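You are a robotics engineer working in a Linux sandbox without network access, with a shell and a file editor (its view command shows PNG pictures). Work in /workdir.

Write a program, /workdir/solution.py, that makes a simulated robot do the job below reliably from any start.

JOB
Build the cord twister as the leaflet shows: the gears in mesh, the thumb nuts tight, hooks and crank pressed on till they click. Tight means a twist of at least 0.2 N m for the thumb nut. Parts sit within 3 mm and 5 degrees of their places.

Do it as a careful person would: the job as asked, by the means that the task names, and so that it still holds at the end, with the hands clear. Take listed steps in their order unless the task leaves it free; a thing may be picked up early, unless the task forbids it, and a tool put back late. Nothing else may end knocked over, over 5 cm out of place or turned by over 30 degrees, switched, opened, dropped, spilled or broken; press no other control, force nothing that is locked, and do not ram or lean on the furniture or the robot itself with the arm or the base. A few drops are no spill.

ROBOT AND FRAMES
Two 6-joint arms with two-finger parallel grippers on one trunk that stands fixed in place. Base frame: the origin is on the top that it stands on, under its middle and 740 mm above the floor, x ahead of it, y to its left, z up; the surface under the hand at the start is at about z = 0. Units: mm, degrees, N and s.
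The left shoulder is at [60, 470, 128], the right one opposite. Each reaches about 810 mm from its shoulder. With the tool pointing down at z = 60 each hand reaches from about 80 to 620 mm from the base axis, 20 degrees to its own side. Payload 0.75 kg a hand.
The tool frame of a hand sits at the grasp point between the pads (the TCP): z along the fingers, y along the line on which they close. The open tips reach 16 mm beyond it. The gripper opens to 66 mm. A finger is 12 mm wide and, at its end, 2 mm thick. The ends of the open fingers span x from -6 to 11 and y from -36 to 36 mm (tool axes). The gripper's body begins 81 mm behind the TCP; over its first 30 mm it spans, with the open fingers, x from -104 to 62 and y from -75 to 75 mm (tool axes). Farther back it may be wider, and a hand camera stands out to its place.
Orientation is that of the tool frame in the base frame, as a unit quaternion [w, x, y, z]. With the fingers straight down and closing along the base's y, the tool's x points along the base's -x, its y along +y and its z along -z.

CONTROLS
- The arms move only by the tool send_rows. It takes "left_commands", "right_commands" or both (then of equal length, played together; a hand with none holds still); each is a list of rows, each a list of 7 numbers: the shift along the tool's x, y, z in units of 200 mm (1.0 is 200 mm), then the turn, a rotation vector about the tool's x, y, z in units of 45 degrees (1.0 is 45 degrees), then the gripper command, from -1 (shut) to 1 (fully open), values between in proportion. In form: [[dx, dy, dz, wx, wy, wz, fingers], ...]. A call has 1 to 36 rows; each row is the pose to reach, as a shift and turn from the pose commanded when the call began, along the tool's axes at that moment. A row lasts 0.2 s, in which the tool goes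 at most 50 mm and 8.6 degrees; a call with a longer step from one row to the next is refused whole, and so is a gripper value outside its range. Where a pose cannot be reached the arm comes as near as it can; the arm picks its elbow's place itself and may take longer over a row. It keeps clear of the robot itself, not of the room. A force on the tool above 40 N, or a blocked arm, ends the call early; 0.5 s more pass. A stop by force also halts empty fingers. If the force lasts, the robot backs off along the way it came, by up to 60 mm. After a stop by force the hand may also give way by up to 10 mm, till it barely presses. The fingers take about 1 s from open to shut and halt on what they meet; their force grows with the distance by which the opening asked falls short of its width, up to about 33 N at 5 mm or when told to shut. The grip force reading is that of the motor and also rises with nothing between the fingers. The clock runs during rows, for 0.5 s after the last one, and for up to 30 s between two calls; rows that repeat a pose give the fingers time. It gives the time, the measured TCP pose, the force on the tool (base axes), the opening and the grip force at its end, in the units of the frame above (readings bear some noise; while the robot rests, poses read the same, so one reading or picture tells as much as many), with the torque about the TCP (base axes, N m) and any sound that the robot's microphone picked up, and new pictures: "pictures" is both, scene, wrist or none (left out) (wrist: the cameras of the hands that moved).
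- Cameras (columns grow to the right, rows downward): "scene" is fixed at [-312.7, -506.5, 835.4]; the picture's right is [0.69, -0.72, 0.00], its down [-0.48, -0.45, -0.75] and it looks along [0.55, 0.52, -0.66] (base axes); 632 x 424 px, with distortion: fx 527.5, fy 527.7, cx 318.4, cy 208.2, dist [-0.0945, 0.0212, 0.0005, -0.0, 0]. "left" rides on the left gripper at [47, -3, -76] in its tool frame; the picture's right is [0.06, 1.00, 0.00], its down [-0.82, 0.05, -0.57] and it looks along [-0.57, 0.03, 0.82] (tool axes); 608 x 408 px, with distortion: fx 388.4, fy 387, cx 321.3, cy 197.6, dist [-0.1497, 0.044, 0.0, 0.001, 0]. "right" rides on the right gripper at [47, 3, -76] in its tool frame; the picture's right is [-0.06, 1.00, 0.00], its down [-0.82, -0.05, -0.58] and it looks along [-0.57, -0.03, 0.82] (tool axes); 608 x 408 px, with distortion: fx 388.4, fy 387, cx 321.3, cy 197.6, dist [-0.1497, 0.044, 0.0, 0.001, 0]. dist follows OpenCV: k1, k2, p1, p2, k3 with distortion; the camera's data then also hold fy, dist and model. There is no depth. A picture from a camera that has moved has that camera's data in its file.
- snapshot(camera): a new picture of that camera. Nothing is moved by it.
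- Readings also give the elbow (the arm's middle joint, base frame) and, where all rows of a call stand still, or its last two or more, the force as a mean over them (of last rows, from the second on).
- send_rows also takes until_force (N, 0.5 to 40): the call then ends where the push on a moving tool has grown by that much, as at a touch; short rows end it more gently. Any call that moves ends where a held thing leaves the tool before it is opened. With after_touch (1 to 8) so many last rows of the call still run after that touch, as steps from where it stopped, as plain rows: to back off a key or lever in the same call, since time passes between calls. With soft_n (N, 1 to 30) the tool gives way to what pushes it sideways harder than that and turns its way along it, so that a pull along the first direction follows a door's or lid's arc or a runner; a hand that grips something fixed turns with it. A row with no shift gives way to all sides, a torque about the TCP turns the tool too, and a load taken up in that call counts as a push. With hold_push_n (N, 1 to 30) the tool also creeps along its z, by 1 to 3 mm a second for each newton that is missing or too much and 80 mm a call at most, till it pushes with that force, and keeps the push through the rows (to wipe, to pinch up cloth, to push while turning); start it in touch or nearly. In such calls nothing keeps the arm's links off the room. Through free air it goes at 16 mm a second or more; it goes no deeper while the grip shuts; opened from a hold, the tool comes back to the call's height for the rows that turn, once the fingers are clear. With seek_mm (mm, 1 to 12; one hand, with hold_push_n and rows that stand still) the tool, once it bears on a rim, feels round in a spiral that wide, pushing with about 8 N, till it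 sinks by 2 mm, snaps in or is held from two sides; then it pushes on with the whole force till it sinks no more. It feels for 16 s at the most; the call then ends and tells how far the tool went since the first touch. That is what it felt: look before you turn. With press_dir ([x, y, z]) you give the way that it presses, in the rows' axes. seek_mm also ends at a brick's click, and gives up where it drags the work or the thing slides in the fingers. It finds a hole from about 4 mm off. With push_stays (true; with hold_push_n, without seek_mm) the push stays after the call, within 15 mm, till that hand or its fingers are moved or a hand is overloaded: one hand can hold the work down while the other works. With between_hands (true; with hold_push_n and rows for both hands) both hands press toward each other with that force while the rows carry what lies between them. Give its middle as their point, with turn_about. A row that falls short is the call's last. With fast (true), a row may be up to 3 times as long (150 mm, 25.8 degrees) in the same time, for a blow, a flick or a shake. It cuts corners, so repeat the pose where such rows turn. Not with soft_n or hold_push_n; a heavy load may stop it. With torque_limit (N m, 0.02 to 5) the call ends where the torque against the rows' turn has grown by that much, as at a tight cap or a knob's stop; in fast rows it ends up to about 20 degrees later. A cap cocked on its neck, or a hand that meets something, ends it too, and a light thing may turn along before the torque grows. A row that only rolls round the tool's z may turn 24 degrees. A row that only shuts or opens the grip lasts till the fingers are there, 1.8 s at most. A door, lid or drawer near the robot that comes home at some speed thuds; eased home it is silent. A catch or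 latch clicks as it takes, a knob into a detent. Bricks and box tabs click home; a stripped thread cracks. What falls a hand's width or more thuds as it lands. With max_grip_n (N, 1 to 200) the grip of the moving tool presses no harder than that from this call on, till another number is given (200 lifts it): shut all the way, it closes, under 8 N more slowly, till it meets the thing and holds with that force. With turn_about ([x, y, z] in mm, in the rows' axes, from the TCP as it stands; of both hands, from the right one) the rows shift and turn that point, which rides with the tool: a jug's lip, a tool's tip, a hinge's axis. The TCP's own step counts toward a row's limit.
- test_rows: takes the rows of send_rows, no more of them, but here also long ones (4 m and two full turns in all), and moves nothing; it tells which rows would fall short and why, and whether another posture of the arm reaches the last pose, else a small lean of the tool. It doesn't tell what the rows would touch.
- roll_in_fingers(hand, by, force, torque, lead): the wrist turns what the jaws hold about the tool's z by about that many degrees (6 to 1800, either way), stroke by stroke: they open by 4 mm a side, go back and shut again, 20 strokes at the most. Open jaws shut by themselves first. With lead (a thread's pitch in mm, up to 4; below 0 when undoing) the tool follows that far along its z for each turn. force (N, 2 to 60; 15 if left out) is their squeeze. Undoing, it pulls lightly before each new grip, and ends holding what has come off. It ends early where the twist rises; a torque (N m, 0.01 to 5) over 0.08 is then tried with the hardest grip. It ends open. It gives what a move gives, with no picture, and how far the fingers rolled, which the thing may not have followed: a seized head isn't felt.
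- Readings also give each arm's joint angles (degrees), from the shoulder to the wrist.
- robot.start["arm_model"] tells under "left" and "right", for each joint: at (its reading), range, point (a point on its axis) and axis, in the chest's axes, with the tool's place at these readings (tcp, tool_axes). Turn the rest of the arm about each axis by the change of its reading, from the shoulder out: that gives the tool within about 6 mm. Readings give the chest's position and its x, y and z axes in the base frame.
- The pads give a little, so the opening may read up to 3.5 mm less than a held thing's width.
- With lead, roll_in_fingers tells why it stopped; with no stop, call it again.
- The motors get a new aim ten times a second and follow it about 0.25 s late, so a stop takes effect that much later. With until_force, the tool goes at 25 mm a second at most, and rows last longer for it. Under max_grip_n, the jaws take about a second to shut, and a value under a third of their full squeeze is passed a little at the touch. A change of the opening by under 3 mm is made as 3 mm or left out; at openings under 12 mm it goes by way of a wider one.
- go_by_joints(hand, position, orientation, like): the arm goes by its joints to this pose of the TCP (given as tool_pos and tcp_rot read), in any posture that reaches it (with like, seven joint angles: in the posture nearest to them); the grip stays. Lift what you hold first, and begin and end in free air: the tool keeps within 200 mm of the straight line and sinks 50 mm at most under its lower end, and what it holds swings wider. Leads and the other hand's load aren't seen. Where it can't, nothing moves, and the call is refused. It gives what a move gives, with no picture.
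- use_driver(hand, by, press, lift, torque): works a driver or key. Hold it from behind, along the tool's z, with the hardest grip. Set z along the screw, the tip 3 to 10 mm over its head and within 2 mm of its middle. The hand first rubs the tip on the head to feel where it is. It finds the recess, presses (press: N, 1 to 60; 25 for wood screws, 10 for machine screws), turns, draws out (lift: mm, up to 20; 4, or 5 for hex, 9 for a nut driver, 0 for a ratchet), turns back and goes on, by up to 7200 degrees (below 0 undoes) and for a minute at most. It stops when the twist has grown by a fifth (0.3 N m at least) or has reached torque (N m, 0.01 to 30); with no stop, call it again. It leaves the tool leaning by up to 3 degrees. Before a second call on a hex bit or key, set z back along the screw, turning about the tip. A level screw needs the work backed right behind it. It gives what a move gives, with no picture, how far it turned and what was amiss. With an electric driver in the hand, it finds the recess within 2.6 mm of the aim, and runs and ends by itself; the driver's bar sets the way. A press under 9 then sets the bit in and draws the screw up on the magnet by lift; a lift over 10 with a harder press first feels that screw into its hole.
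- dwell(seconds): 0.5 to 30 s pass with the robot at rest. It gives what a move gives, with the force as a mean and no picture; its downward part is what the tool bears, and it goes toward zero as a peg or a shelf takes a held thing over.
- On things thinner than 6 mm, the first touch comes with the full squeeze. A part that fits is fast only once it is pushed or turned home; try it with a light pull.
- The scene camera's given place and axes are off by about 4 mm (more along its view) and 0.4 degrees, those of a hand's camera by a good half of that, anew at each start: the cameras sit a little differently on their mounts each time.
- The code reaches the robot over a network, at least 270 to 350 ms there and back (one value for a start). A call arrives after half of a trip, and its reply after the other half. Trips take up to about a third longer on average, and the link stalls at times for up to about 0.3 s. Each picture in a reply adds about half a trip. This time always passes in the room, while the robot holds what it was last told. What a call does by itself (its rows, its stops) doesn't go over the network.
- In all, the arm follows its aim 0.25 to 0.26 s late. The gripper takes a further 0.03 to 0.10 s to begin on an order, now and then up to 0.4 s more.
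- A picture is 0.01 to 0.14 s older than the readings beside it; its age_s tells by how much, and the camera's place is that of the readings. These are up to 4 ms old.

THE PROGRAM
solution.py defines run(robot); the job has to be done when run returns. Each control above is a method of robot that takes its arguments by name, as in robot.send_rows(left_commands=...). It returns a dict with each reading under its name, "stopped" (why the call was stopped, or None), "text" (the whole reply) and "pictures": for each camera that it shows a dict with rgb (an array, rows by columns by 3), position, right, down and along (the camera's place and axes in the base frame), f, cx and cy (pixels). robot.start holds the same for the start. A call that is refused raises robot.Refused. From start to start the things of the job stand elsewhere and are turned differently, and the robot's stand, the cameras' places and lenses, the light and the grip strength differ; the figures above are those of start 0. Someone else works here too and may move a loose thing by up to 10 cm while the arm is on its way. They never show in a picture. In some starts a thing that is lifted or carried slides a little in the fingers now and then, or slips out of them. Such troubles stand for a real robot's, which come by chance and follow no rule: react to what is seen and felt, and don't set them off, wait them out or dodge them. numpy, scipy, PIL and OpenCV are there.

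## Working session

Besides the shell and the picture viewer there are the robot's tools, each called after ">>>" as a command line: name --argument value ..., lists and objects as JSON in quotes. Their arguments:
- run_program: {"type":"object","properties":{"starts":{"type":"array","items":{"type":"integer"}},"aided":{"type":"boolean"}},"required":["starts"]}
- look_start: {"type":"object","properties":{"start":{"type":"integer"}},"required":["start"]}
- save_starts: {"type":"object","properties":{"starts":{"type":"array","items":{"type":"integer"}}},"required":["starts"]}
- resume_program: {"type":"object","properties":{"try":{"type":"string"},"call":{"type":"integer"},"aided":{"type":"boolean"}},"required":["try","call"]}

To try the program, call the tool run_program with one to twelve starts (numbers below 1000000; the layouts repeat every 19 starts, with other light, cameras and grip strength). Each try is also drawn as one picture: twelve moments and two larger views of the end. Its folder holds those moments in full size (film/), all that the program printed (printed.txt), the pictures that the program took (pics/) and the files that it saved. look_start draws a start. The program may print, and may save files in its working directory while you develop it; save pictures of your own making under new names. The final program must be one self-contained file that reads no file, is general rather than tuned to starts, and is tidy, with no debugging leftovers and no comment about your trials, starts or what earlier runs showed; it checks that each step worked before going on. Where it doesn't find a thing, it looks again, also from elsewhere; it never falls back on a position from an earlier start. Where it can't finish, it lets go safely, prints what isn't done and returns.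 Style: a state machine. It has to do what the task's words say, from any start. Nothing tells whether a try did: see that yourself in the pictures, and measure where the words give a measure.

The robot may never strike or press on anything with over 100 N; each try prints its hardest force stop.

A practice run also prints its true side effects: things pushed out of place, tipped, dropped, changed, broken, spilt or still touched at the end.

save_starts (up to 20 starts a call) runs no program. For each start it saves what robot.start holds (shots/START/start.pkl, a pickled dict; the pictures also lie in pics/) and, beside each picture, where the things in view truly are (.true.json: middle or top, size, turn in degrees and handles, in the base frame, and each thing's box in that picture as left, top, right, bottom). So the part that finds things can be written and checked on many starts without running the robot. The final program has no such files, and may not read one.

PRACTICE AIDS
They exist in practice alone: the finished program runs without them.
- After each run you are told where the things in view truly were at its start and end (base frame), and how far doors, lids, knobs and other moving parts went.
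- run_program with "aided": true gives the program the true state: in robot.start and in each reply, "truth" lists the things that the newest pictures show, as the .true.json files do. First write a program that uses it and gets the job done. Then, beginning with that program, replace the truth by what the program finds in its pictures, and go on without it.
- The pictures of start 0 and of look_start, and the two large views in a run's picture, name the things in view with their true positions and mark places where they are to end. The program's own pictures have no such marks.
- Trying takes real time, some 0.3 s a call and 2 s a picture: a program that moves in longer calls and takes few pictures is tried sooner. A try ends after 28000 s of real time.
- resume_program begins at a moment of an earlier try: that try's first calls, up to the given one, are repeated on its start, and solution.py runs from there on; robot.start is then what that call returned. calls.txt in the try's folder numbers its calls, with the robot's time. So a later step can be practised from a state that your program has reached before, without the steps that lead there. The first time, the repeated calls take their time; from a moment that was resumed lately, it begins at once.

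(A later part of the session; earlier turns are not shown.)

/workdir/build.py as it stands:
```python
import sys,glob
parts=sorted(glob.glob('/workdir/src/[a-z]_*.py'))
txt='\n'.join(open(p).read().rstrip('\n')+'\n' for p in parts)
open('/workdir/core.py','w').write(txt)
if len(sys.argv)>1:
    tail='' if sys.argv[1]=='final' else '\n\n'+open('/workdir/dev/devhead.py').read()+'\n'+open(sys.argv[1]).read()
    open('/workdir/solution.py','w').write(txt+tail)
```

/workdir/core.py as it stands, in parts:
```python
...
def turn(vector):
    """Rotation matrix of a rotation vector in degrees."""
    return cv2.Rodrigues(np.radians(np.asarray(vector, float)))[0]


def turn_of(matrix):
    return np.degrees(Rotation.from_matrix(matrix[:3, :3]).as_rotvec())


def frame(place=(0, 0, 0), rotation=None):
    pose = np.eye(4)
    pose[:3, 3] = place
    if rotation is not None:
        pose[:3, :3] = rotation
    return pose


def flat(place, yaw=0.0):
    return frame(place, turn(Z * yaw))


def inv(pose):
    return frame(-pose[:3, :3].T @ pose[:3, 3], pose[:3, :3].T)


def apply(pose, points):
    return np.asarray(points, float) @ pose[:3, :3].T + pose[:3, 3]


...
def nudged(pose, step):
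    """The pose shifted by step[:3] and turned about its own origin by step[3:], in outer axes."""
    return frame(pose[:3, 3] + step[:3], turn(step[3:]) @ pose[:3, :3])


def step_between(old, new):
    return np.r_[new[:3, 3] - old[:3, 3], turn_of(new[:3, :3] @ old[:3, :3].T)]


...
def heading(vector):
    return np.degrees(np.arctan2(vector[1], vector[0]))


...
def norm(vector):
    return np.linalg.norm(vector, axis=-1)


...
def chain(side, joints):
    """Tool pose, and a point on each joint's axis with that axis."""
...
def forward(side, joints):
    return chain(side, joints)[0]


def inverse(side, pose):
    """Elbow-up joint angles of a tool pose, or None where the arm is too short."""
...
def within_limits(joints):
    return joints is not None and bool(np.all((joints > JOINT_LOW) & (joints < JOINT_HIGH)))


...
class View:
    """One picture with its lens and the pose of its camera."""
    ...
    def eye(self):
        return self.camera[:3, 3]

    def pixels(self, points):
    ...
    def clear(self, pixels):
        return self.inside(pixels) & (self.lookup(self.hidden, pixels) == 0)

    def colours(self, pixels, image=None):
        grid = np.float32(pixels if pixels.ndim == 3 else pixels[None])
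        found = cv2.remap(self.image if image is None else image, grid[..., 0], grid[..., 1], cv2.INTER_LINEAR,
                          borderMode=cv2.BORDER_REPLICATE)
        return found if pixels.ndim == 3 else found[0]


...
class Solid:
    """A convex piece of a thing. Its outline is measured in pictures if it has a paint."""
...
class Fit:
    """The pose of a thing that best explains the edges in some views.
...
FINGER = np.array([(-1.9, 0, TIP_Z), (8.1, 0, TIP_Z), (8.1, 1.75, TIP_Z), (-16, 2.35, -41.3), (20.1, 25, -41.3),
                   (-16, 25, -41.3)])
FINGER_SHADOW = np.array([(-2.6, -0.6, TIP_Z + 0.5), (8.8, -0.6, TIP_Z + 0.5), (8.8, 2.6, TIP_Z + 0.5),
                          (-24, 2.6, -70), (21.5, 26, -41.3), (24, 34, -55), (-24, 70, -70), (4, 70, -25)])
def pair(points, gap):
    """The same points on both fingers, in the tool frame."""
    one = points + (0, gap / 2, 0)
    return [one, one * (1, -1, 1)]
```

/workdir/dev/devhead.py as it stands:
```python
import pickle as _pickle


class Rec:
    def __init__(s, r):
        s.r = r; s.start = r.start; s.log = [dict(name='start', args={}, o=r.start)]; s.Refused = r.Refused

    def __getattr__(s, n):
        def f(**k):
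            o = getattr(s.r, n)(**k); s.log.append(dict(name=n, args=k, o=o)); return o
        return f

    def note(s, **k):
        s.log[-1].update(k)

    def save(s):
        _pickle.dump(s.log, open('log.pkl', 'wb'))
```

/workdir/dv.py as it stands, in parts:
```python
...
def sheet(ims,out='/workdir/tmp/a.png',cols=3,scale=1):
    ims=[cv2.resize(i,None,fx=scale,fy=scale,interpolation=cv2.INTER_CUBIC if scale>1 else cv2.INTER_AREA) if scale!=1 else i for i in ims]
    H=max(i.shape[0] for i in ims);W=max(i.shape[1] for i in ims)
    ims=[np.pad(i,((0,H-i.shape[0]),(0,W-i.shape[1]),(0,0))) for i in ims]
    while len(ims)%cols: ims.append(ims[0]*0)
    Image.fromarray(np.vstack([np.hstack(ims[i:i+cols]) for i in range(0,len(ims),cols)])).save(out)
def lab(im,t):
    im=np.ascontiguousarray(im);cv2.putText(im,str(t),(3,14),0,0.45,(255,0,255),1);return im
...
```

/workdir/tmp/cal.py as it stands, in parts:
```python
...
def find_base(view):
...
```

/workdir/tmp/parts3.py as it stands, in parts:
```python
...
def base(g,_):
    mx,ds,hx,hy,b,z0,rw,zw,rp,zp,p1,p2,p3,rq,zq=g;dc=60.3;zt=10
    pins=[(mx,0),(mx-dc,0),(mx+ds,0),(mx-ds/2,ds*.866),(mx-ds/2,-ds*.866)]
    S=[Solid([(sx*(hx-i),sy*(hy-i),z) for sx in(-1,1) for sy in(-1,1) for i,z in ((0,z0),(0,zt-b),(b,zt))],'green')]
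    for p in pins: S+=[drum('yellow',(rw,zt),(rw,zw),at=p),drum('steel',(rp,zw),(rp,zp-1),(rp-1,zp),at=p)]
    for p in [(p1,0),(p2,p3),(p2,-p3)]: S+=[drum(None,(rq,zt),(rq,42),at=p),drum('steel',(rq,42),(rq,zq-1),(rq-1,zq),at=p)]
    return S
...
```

View /workdir/tmp/a.png

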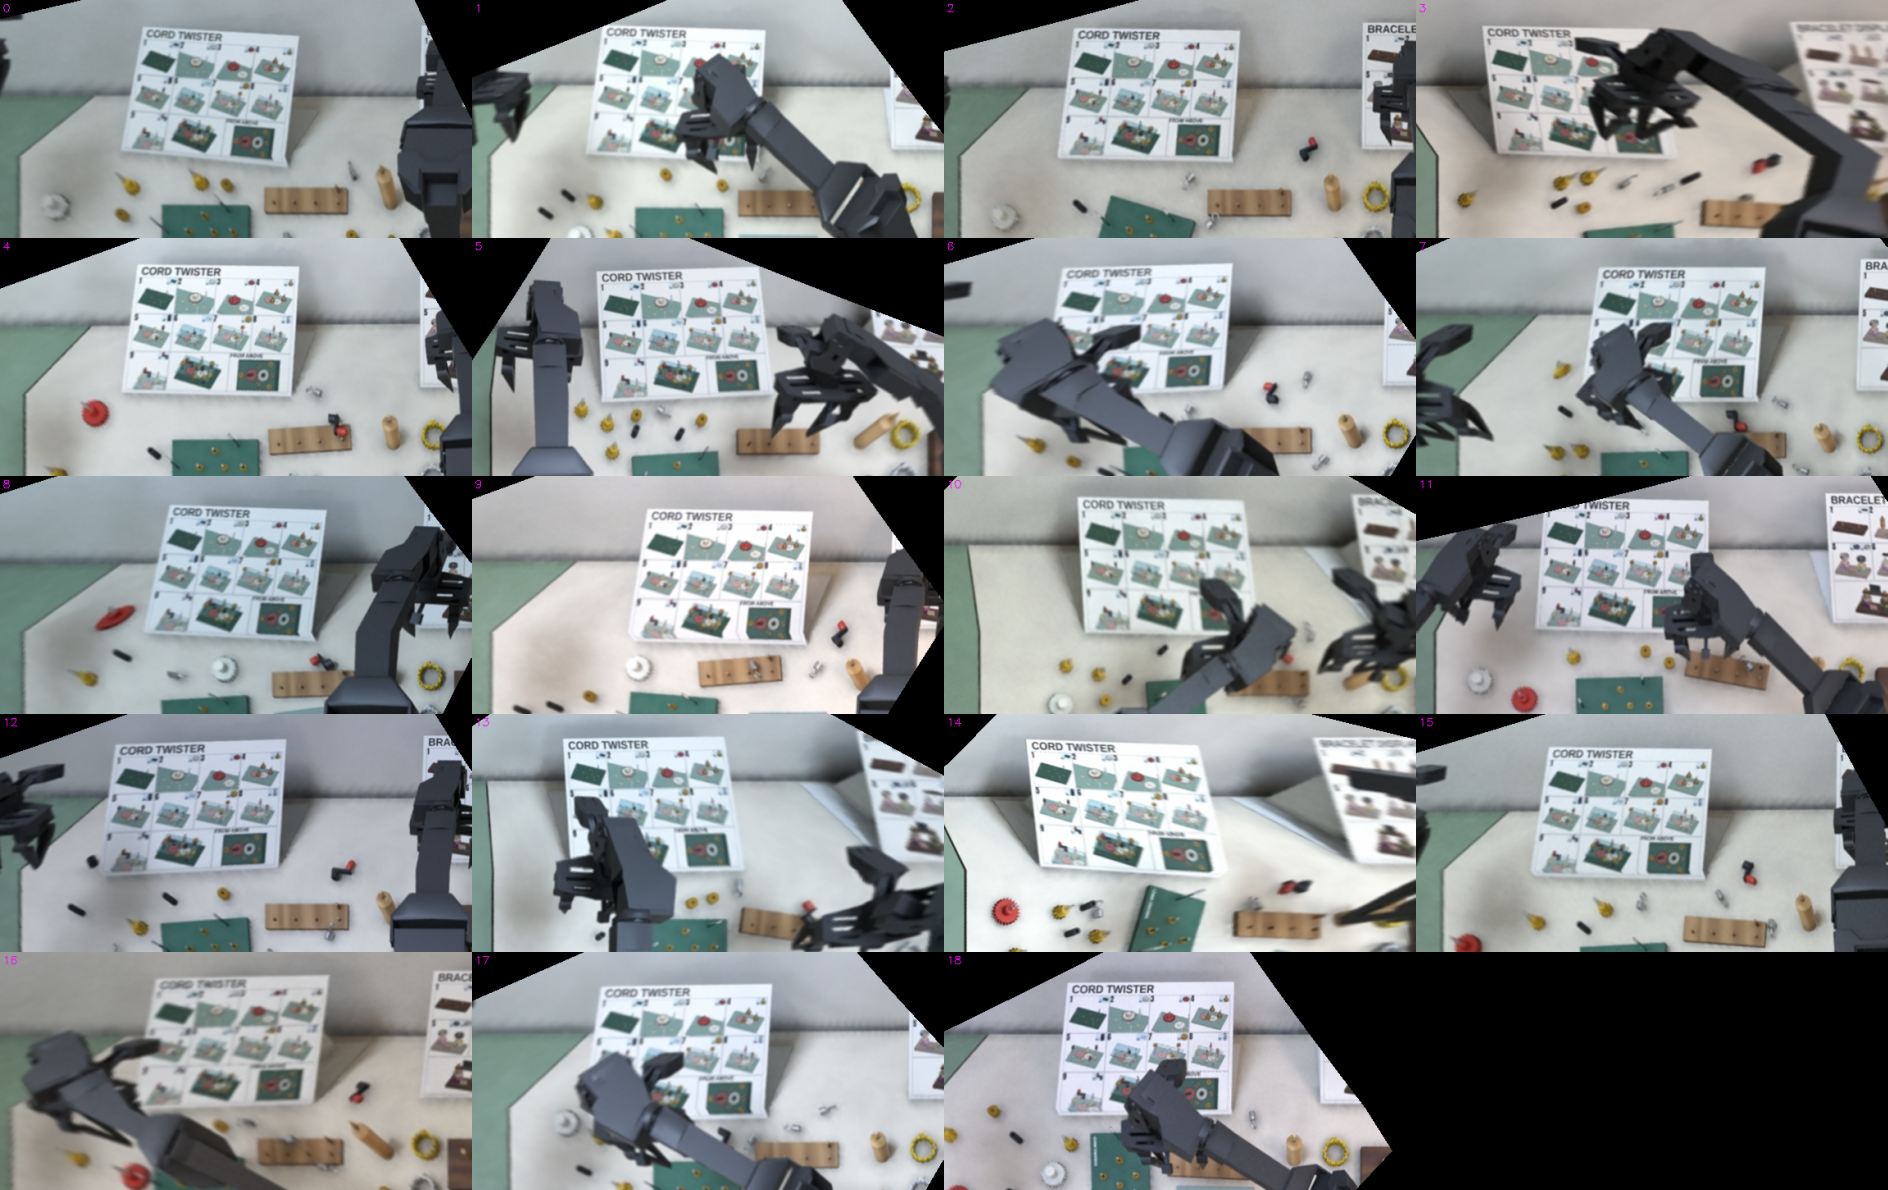

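```bash
cd /workdir && cat > src/d_arm.py <<'E'

# ---------------------------------------------------------------------------
# An arm. Its poses are true poses: readings corrected by a model of its errors that is learnt from the base.
# ---------------------------------------------------------------------------

WIDE, SHUT = 66.0, 0.0
# Six joint offsets, the give of five joints under load (degrees per N m), and the seat of the fingers.
ERRORS_EXPECTED = np.r_[np.zeros(6), 0.05, 0.05, 0.3, 0.1, 0.0, np.zeros(6)]
ERRORS_SPREAD = np.array([1.5, 1, 1, 2, 2, 2.5, 0.06, 0.12, 0.4, 0.3, 0.1, 0.4, 0.3, 0.6, 0.15, 0.15, 0.1])
SIGHTING_NOISE = np.diag([0.2, 0.2, 0.2, 0.06, 0.06, 0.06]) ** 2


class Trouble(Exception):
    """A step did not go as planned."""


def weight_torques(side, joints):
    tool, points, axes = chain(side, joints)
    masses = [((points[1] + points[2]) / 2, 0.8), ((points[2] + points[3]) / 2, 0.7), (apply(tool, (-15, 0, -120)), 0.7)]
    torques = np.zeros(6)
    for joint in range(1, 6):
        for place, mass in masses[min(joint - 1, 2):]:
            lever = place - points[joint]
            torques[joint] += (axes[joint, 1] * lever[0] - axes[joint, 0] * lever[1]) * mass * 9.81e-3
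    return torques


def joint_errors(side, joints, errors):
    return errors[:6] + np.r_[0, errors[6:11]] * weight_torques(side, joints)


def true_pose(side, joints, errors):
    return forward(side, joints + joint_errors(side, joints, errors)) @ frame(errors[11:14], turn(errors[14:]))


def camera_of(picture):
    left, _, right = np.linalg.svd(np.array([picture["right"], picture["down"], picture["along"]]).T)
    return frame(picture["position"], left @ right)


def eased(count):
    share = np.arange(1, count + 1) / count
    return share - 0.6 * np.sin(2 * np.pi * share) / (2 * np.pi)


class Arm:
    def __init__(self, robot, side):
        self.robot, self.side = robot, side
        self.errors, self.slack, self.opening = ERRORS_EXPECTED.copy(), np.zeros(6), WIDE
        self.read(robot.start)
        picture = robot.start["pictures"][side]
        self.mount = inv(forward(side, self.joints)) @ camera_of(picture)
        fingers = [Solid(corners, "finger") for corners in pair(FINGER, self.gap)]
        fit = Fit([View(picture, self.mount)], fingers, np.eye(4), (3, 3, 3, 0.25, 0.25, 0.25), (16, 10, 6, 3, 2))
        if fit.support > 0.4:
            self.mount = inv(fit.pose) @ self.mount

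    def read(self, reply):
        w, x, y, z = reply[self.side + "_tcp_rot"]
        self.reply, self.gap = reply, reply[self.side + "_finger_gap"]
        self.joints = inverse(self.side, frame(reply[self.side + "_tool_pos"], Rotation.from_quat([x, y, z, w]).as_matrix()))
        return reply

    @property
    def pose(self):
        return true_pose(self.side, self.joints, self.errors)

    def solve(self, pose):
        """The joint readings at which the tool truly has this pose, or None."""
        joints = inverse(self.side, pose @ inv(frame(self.errors[11:14], turn(self.errors[14:]))))
        return None if joints is None else joints - joint_errors(self.side, joints, self.errors)

    def reaches(self, pose):
        return within_limits(self.solve(pose))

    def look(self):
        if self.side not in (self.reply.get("pictures") or {}):
            self.read(self.robot.snapshot(camera=self.side))
        return Shot(self, self.reply["pictures"][self.side])

    def line(self, goal, start=None, pace=25.0):
        """Joint readings along a straight line, about pace mm a row."""
        start = self.pose if start is None else start
        step = step_between(start, goal)
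        count = int(np.ceil(max(norm(step[:3]) / pace, norm(step[3:]) / 4.0, 0.5)))
        return [self.solve(nudged(start, step * share)) for share in eased(count)]

    def swing(self, start, goal, pace=25.0):
        """Joint readings along an even turn of all joints."""
        poses = [forward(self.side, start + (goal - start) * share) for share in np.linspace(0, 1, 9)]
        steps = np.array([step_between(*ends) for ends in zip(poses, poses[1:])])
        count = int(np.ceil(8 * max(norm(steps[:, :3]).max() / pace, norm(steps[:, 3:]).max() / (0.17 * pace), 0.1)))
        return [start + (goal - start) * share for share in eased(count)]

    def friction(self, joints):
        """How far each joint rests off its command: by the arm's weight, and to either side of that by friction."""
        load = weight_torques(self.side, joints)[1]
        return np.array([0, -0.19 * load, -0.3, 0, 0, 0]), np.array([0.35, 0.1 + 0.09 * abs(load), 0.6, 0.12, 0.2, 0.36])

    def follow(self, path, picture=False, pressing=False, **options):
        """Move through joint readings, leading each joint by the slack that its friction takes up."""
        if any(joints is None for joints in path):
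            raise Trouble("out of reach")
        path, last = list(path) + [path[-1]], self.joints
        while path:
            sag, band = self.friction(last)
            origin, rows = inv(forward(self.side, last + sag + self.slack)), []
            while path and len(rows) < 36 and not (rows and norm(np.array(rows[-1][3:6])) > 3.5):
                joints = path.pop(0)
                sag, band = self.friction(joints)
                moves = abs(joints - last) > 0.03
                self.slack = np.where(moves, np.sign(joints - last) * band, np.clip(self.slack, -band, band))
                last = np.where(moves, joints, last)
                rows.append(self.row(origin @ forward(self.side, last + sag + self.slack)))
            self.send(rows, picture and not path, **options)
            if self.reply["stopped"]:
                self.slack = np.zeros(6)
                raise Trouble(f"the {self.side} arm was stopped: {self.reply['stopped']}")
        if pressing:
            self.slack = self.slack + last - self.joints

    def row(self, change):
        return [float(value) for value in (*change[:3, 3] / 200, *turn_of(change) / 45, self.opening / 33 - 1)]

    def send(self, rows, picture=False, **options):
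        if picture:
            options["pictures"] = "wrist"
        return self.read(self.robot.send_rows(**{self.side + "_commands": rows}, **options))

    def go(self, goal, pace=25.0, **options):
        self.follow(self.line(goal, pace=pace), **options)

    def settle(self, goal, within=0.4, tries=4):
        """Correct the tool's place sideways until it is within so many mm of the goal."""
        for _ in range(tries):
            if norm((self.pose - goal)[:2, 3]) < within:
                break
            self.go(goal)

    def grip(self, opening, picture=False, **options):
        self.opening = opening
        self.send([self.row(np.eye(4))] * 2, picture, **options)


class Shot(View):
    """A hand camera's picture, with the arm's state at that moment."""

    def __init__(self, arm, picture):
        self.arm, self.joints, self.tool = arm, arm.joints, arm.pose
        super().__init__(picture, self.tool @ arm.mount, [apply(self.tool, side) for side in pair(FINGER_SHADOW, arm.gap)])

    def refresh(self):
        self.tool = true_pose(self.arm.side, self.joints, self.arm.errors)
        self.camera = self.tool @ self.arm.mount


def calibrate(arms, sightings, base):
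    """Fit the arms' errors and the base's place to sightings (shot, fit) of the base; returns the base's pose."""
    size = len(ERRORS_SPREAD)
    expected = np.r_[np.tile(ERRORS_EXPECTED, len(arms)), base[:2, 3], heading(base[:, 0])]
    spread = np.r_[np.tile(ERRORS_SPREAD, len(arms)), 50, 50, 10]
    seen = []
    for shot, base_in_tool, evidence in sightings:
        noise = np.linalg.inv(evidence + 1e-3 * np.eye(6)) + SIGHTING_NOISE
        seen.append((arms.index(shot.arm), shot.joints, base_in_tool, np.linalg.cholesky(np.linalg.inv(noise)).T))

    def misses(values):
        back, found = inv(flat((*values[-3:-1], 0), values[-1])), []
        for index, joints, base_in_tool, scale in seen:
            miss = back @ true_pose(arms[index].side, joints, values[index * size:][:size]) @ base_in_tool
            found.append(scale @ np.r_[miss[:3, 3], turn_of(miss)])
        return np.array(found)

    values = expected.copy()
    for attempt in range(6):
        now = misses(values)
        trust = 1 / np.sqrt(1 + (norm(now)[:, None] / (3 + 300 / 5 ** attempt)) ** 2)
        slopes = np.array([((misses(values + 0.01 * step) - now) * trust).ravel() for step in np.diag(spread)]).T / 0.01
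        pull = slopes.T @ (now * trust).ravel() + (values - expected) / spread
        values = values - spread * np.linalg.solve(slopes.T @ slopes + np.eye(len(values)), pull)
    for index, arm in enumerate(arms):
        arm.errors = values[index * size:][:size]
    return flat((*values[-3:-1], 0), values[-1])
E
python3 - <<'E'
from dv import *
o=load('006_start3')[5]['o'];print(o['left_tcp_rot'],o['left_tool_pos'],o['left_joint angles'],{k:v for k,v in o['pictures']['left'].items() if k!='rgb'})
L=load('005_start0');print({e['name'] for e in L})
E
```

```text
[-0.005, 0.0, 1.0, 0.012] [301.6, 44.3, 183.3] [60.5, 28.5, 0.0, 57.8, -0.1, 95.3, 60.4] {'position': array([255.5,  39.6, 259.7]), 'right': array([-0.06,  1.  ,  0.02]), 'down': array([0.82, 0.04, 0.57]), 'along': array([ 0.56,  0.05, -0.82]), 'f': 388.4, 'cx': 321.3, 'cy': 197.6, 'fy': 387.0, 'dist': array([-0.15,  0.04,  0.  ,  0.  ,  0.  ]), 'model': 'radial', 'age_s': 0.107}
{'send_rows'}
```

```bash
cd /workdir && cat >> dv.py <<'E'

class Fake:
    def __init__(s,start): s.start=start
def shots006(st):
    """calibrated shots of an exploration run"""
    sys.path.insert(0,'/workdir/tmp');from cal import find_base
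    L=load(f'006_start{st}');r=Fake(L[0]['o']);arms=[Arm(r,'left'),Arm(r,'right')];S=[];sight=[];B=None
    for i,e in enumerate(L):
        if not e.get('tag') or not e['o'].get('pictures'): continue
        a=arms[e['h']=='right'];a.read(e['o']);s=a.look();s.i=i;s.tag=e['tag'];s.truth=e['o'].get('truth',[]);S.append(s)
        if s.tag=='base':
            f=find_base(s)
            if f and f.support>.7: sight.append((s,inv(s.tool)@f.pose,f.evidence));B=f.pose
    B=calibrate(arms,sight,B)
    for s in S: s.refresh()
    return arms,S,B
E
python3 build.py; cat > tmp/x.py <<'E'
import sys; sys.path.insert(0,'/workdir')
from dv import *
lay=pickle.load(open('tmp/layouts.pkl','rb'));ims=[]
for st in (3,9,10,14,18):
    t=time.time();arms,S,B=shots006(st);tb=[t for t in lay[st] if t['name']=='twister base'][0]
    print(st,B[:3,3],heading(B[:,0]),tb['centre'],tb['yaw'],time.time()-t);print(arms[0].errors,'\n',arms[1].errors)
    pickle.dump((arms,S,B),open(f'tmp/s{st}.pkl','wb'))
    for h in (0,1):
        x,y=np.meshgrid(np.arange(640,-20,-1.),np.arange(720,-380,-1.),indexing='ij');P=np.stack([x,y,x*0+5],-1);
        if h==0: acc=[]
        for s in S:
            if s.tag=='survey' and s.arm is arms[h]:
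                px=s.pixels(P);c=s.colours(px);c[~s.clear(px)|(norm(P-s.eye)>520)]=np.nan;acc.append(c)
    ims.append(np.uint8(np.nan_to_num(np.nanmedian(acc,0))))
sheet(ims,cols=2,scale=.8)
E
python3 tmp/x.py 2>&1 | grep -v -i warn
```

```text
  ims.append(np.uint8(np.nan_to_num(np.nanmedian(acc,0))))
3 [273.43 140.6    0.  ] -84.95642700487866 [272.0, 140.0, 29.0] -85.0 3.7057223320007324
[-0.92  0.03 -0.37  1.71 -0.89 -1.47  0.03  0.08  0.23 -0.01  0.   -0.22 -0.19  0.08 -0.09  0.02 -0.  ] 
 [-0.48  0.05  0.15  0.91  0.31  1.54 -0.02 -0.05  0.21  0.06  0.   -0.25 -0.03 -0.03  0.08 -0.15  0.  ]
9 [296.05 153.77   0.  ] -95.09235104657417 [297.0, 154.0, 29.0] -94.0 3.5591862201690674
[-1.16 -0.36  0.21  1.39 -1.02 -2.05  0.04 -0.01  0.42 -0.06 -0.   -0.23 -0.03  0.59  0.07  0.18 -0.  ] 
 [-1.35 -0.41  0.17  2.75  2.17 -1.57  0.03  0.05  0.27 -0.18 -0.   -0.34 -0.01  0.11  0.22 -0.1  -0.  ]
10 [308.9   71.79   0.  ] 3.716637245898568 [301.0, 72.0, 29.0] 4.0 3.5183944702148438
[-1.08  0.02  0.3   2.51 -3.12 -2.26  0.01 -0.01 -0.29  0.08 -0.    0.06  0.07  0.36 -0.25 -0.08 -0.  ] 
 [ 1.03  1.22 -0.8  -3.72 -0.81  0.79 -0.05 -0.01  0.11  0.07 -0.   -0.74  0.22  0.29  0.36 -0.07  0.  ]
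14 [360.48 131.73   0.  ] 163.707083886888 [360.0, 130.0, 29.0] 163.0 3.5489320755004883
[ 0.48 -0.02 -0.28 -0.32  0.66 -2.66  0.02  0.07 -0.27  0.17  0.    0.17  0.04  0.17 -0.07 -0.1  -0.  ] 
 [-0.63 -0.8   0.39  2.8  -1.06  1.19  0.05 -0.02  0.16  0.11 -0.    0.06 -0.16  0.36  0.14 -0.07  0.  ]
18 [359.26 212.43   0.  ] -178.5871417997294 [354.0, 216.0, 29.0] -178.0 2.99573016166687
[-0.12 -0.32  0.33 -0.99 -2.27  2.84  0.02 -0.04  0.26  0.05  0.   -0.15 -0.14  0.26 -0.16 -0.03  0.  ] 
 [ 0.95 -0.03 -0.17 -2.91 -0.37  0.11  0.04 -0.06  0.27  0.   -0.   -0.08 -0.02  0.06  0.15  0.01  0.  ]
```

View /workdir/tmp/a.png

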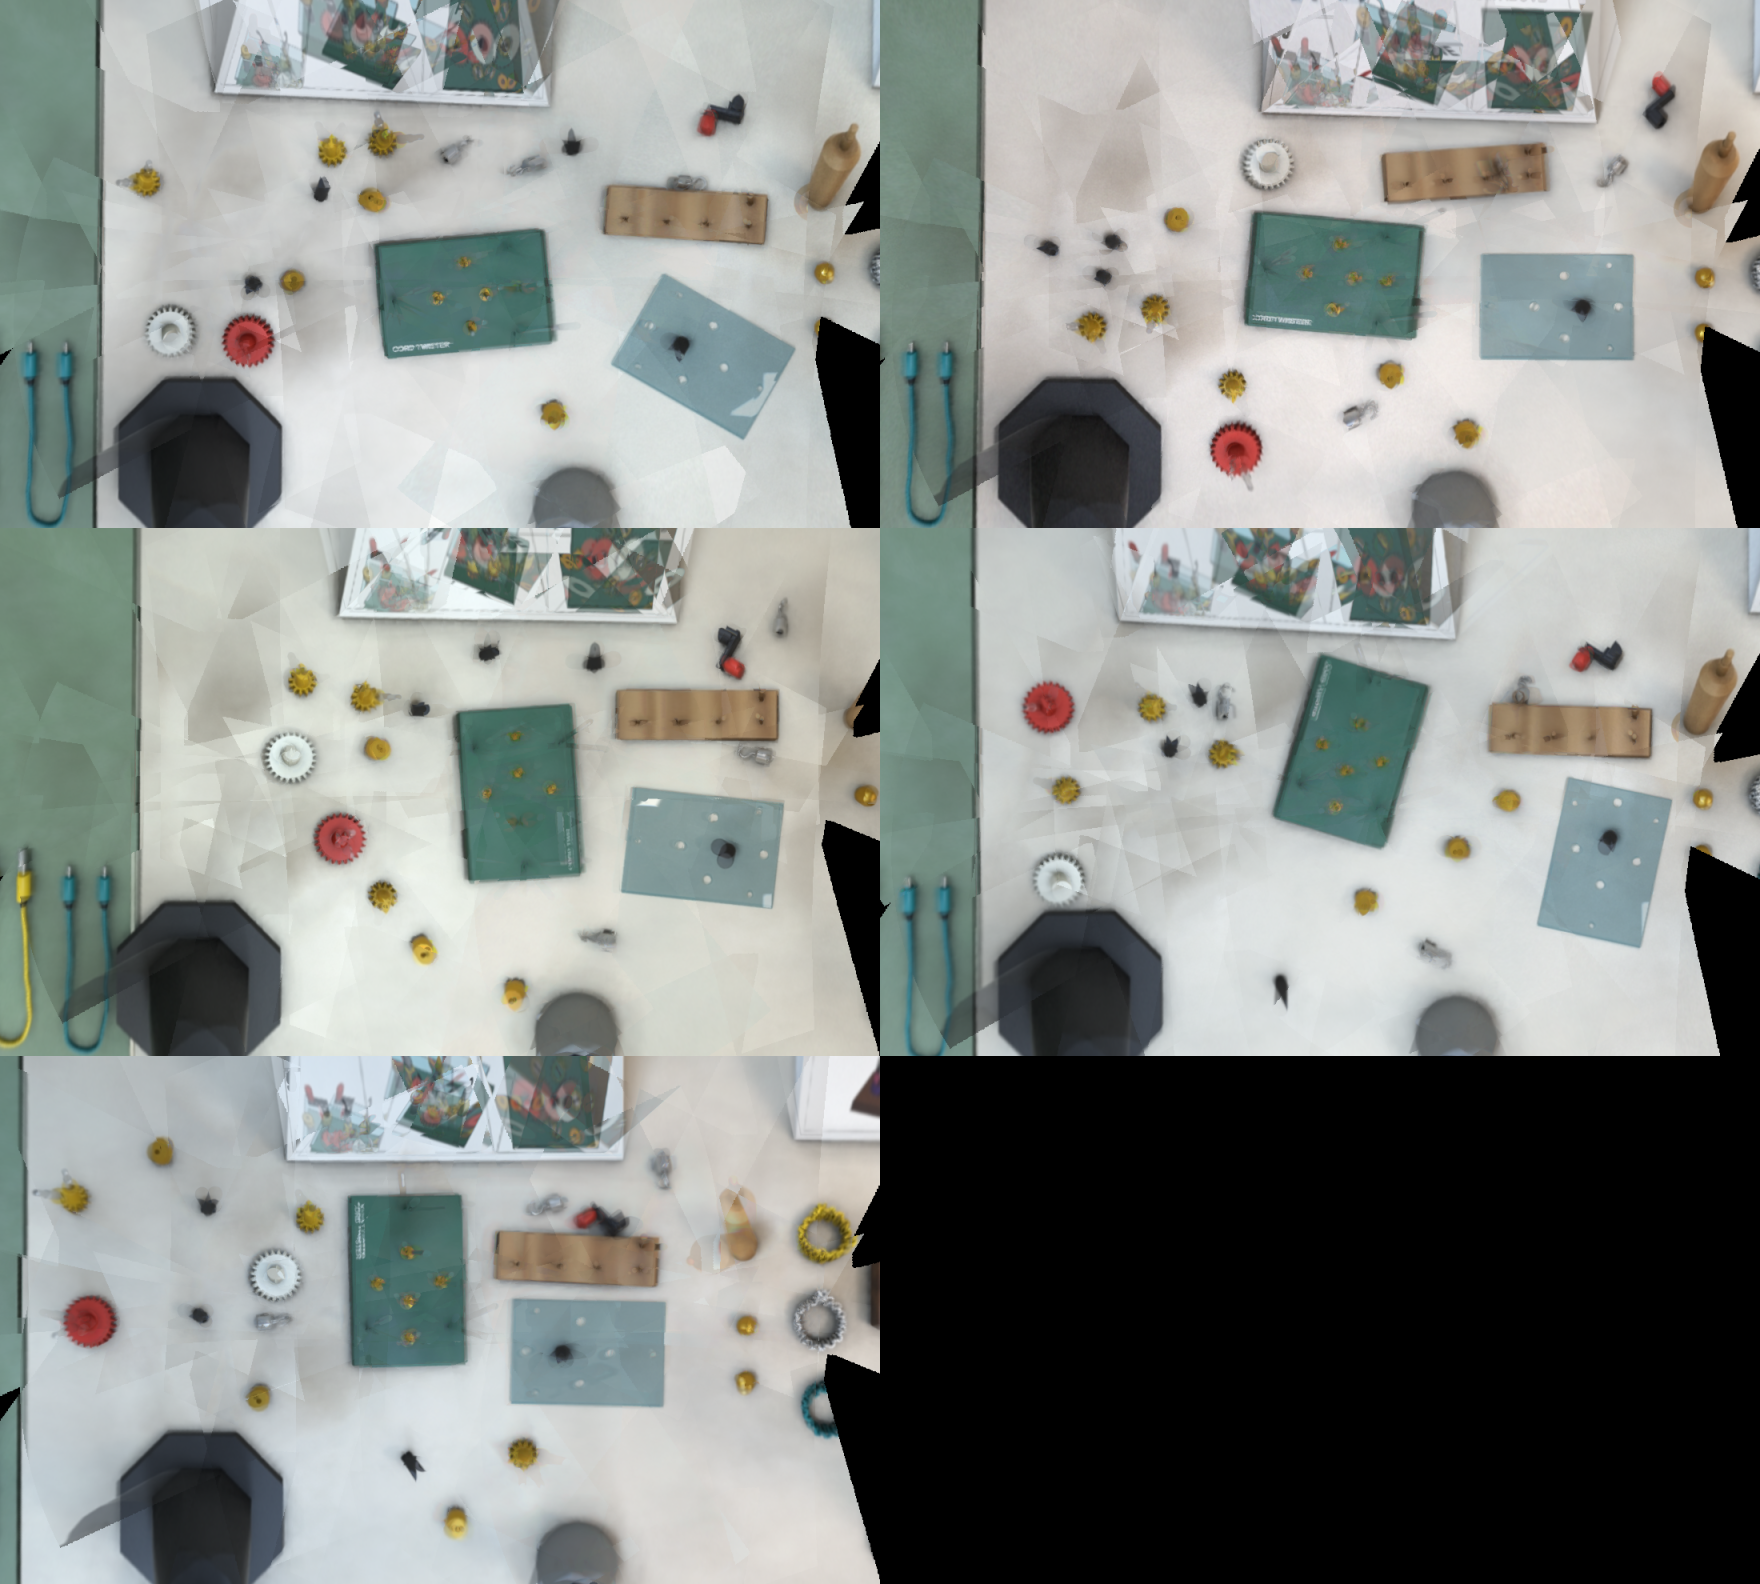

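```bash
cd /workdir && cat > tmp/x.py <<'E'
import sys; sys.path.insert(0,'/workdir')
from dv import *
from scipy.optimize import minimize
arms,S,B=pickle.load(open('tmp/s3.pkl','rb'))
def rect(p,res=2.,vs=S,h=(320,-20)):
    u,w=np.meshgrid(np.arange(230,-230,-res),np.arange(*h,-res))
    P=apply(flat((p[0],242,0),p[1])@frame(rotation=turn(Y*p[2])),np.stack([u*0,u,w],-1));acc=[]
    for s in vs:
        px=s.pixels(P);c=s.colours(px);c[~s.clear(px)|(s.eye[0]>P[...,0]-120)|(norm(P-s.eye)>480)]=np.nan;acc.append(c)
    return np.array(acc)
vs=[s for s in S if np.isfinite(rect((520,-2,20),8,[s])).mean()>.05];print(len(vs))
def cost(p):
    a=rect(p,3,vs,(120,10))[...,1];a=a/np.nanpercentile(a.reshape(len(a),-1),85,axis=1)[:,None,None];return np.nanmean(np.nanstd(a,0)[np.isfinite(a).sum(0)>1])
r=minimize(cost,(520,-2,20),method='Nelder-Mead',options=dict(initial_simplex=np.array([520,-2,20])+np.r_[np.zeros((1,3)),np.diag([8,2,5])],xatol=.2));print(r.x,r.fun)
im=np.uint8(np.nan_to_num(np.nanmedian(rect(r.x,.5,vs),0)))
for u in range(-200,201,50): cv2.putText(im,str(u),(int((230-u)*2)-10,15),0,.4,(255,0,255));im[:,int((230-u)*2)][::6]=(255,0,255)
for w in range(0,301,50): cv2.putText(im,str(w),(0,int((320-w)*2)),0,.4,(255,0,255));im[int((320-w)*2)][::6]=(255,0,255)
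ims=[im]
for i in (42,47,43,58):
    s=[s for s in S if s.i==i]
    if s: ims.append(np.uint8(s[0].image[::-1,::-1]))
# peg board from above
x,y=np.meshgrid(np.arange(450,300,-.25),np.arange(-20,-250,-.25),indexing='ij');P=np.stack([x,y,x*0+8],-1)
ims=[im]
for s in S:
    if s.i in(43,47,42):
        px=s.pixels(P);c=np.uint8(s.colours(px)*s.clear(px)[...,None]);ims.append(lab(c,s.eye.round()))
sheet(ims,cols=2)
E
python3 tmp/x.py 2>&1 | grep -v -i -e warn -e nan
```

```text
11
[512.63  -2.33  30.77] 0.0320059172809124
```

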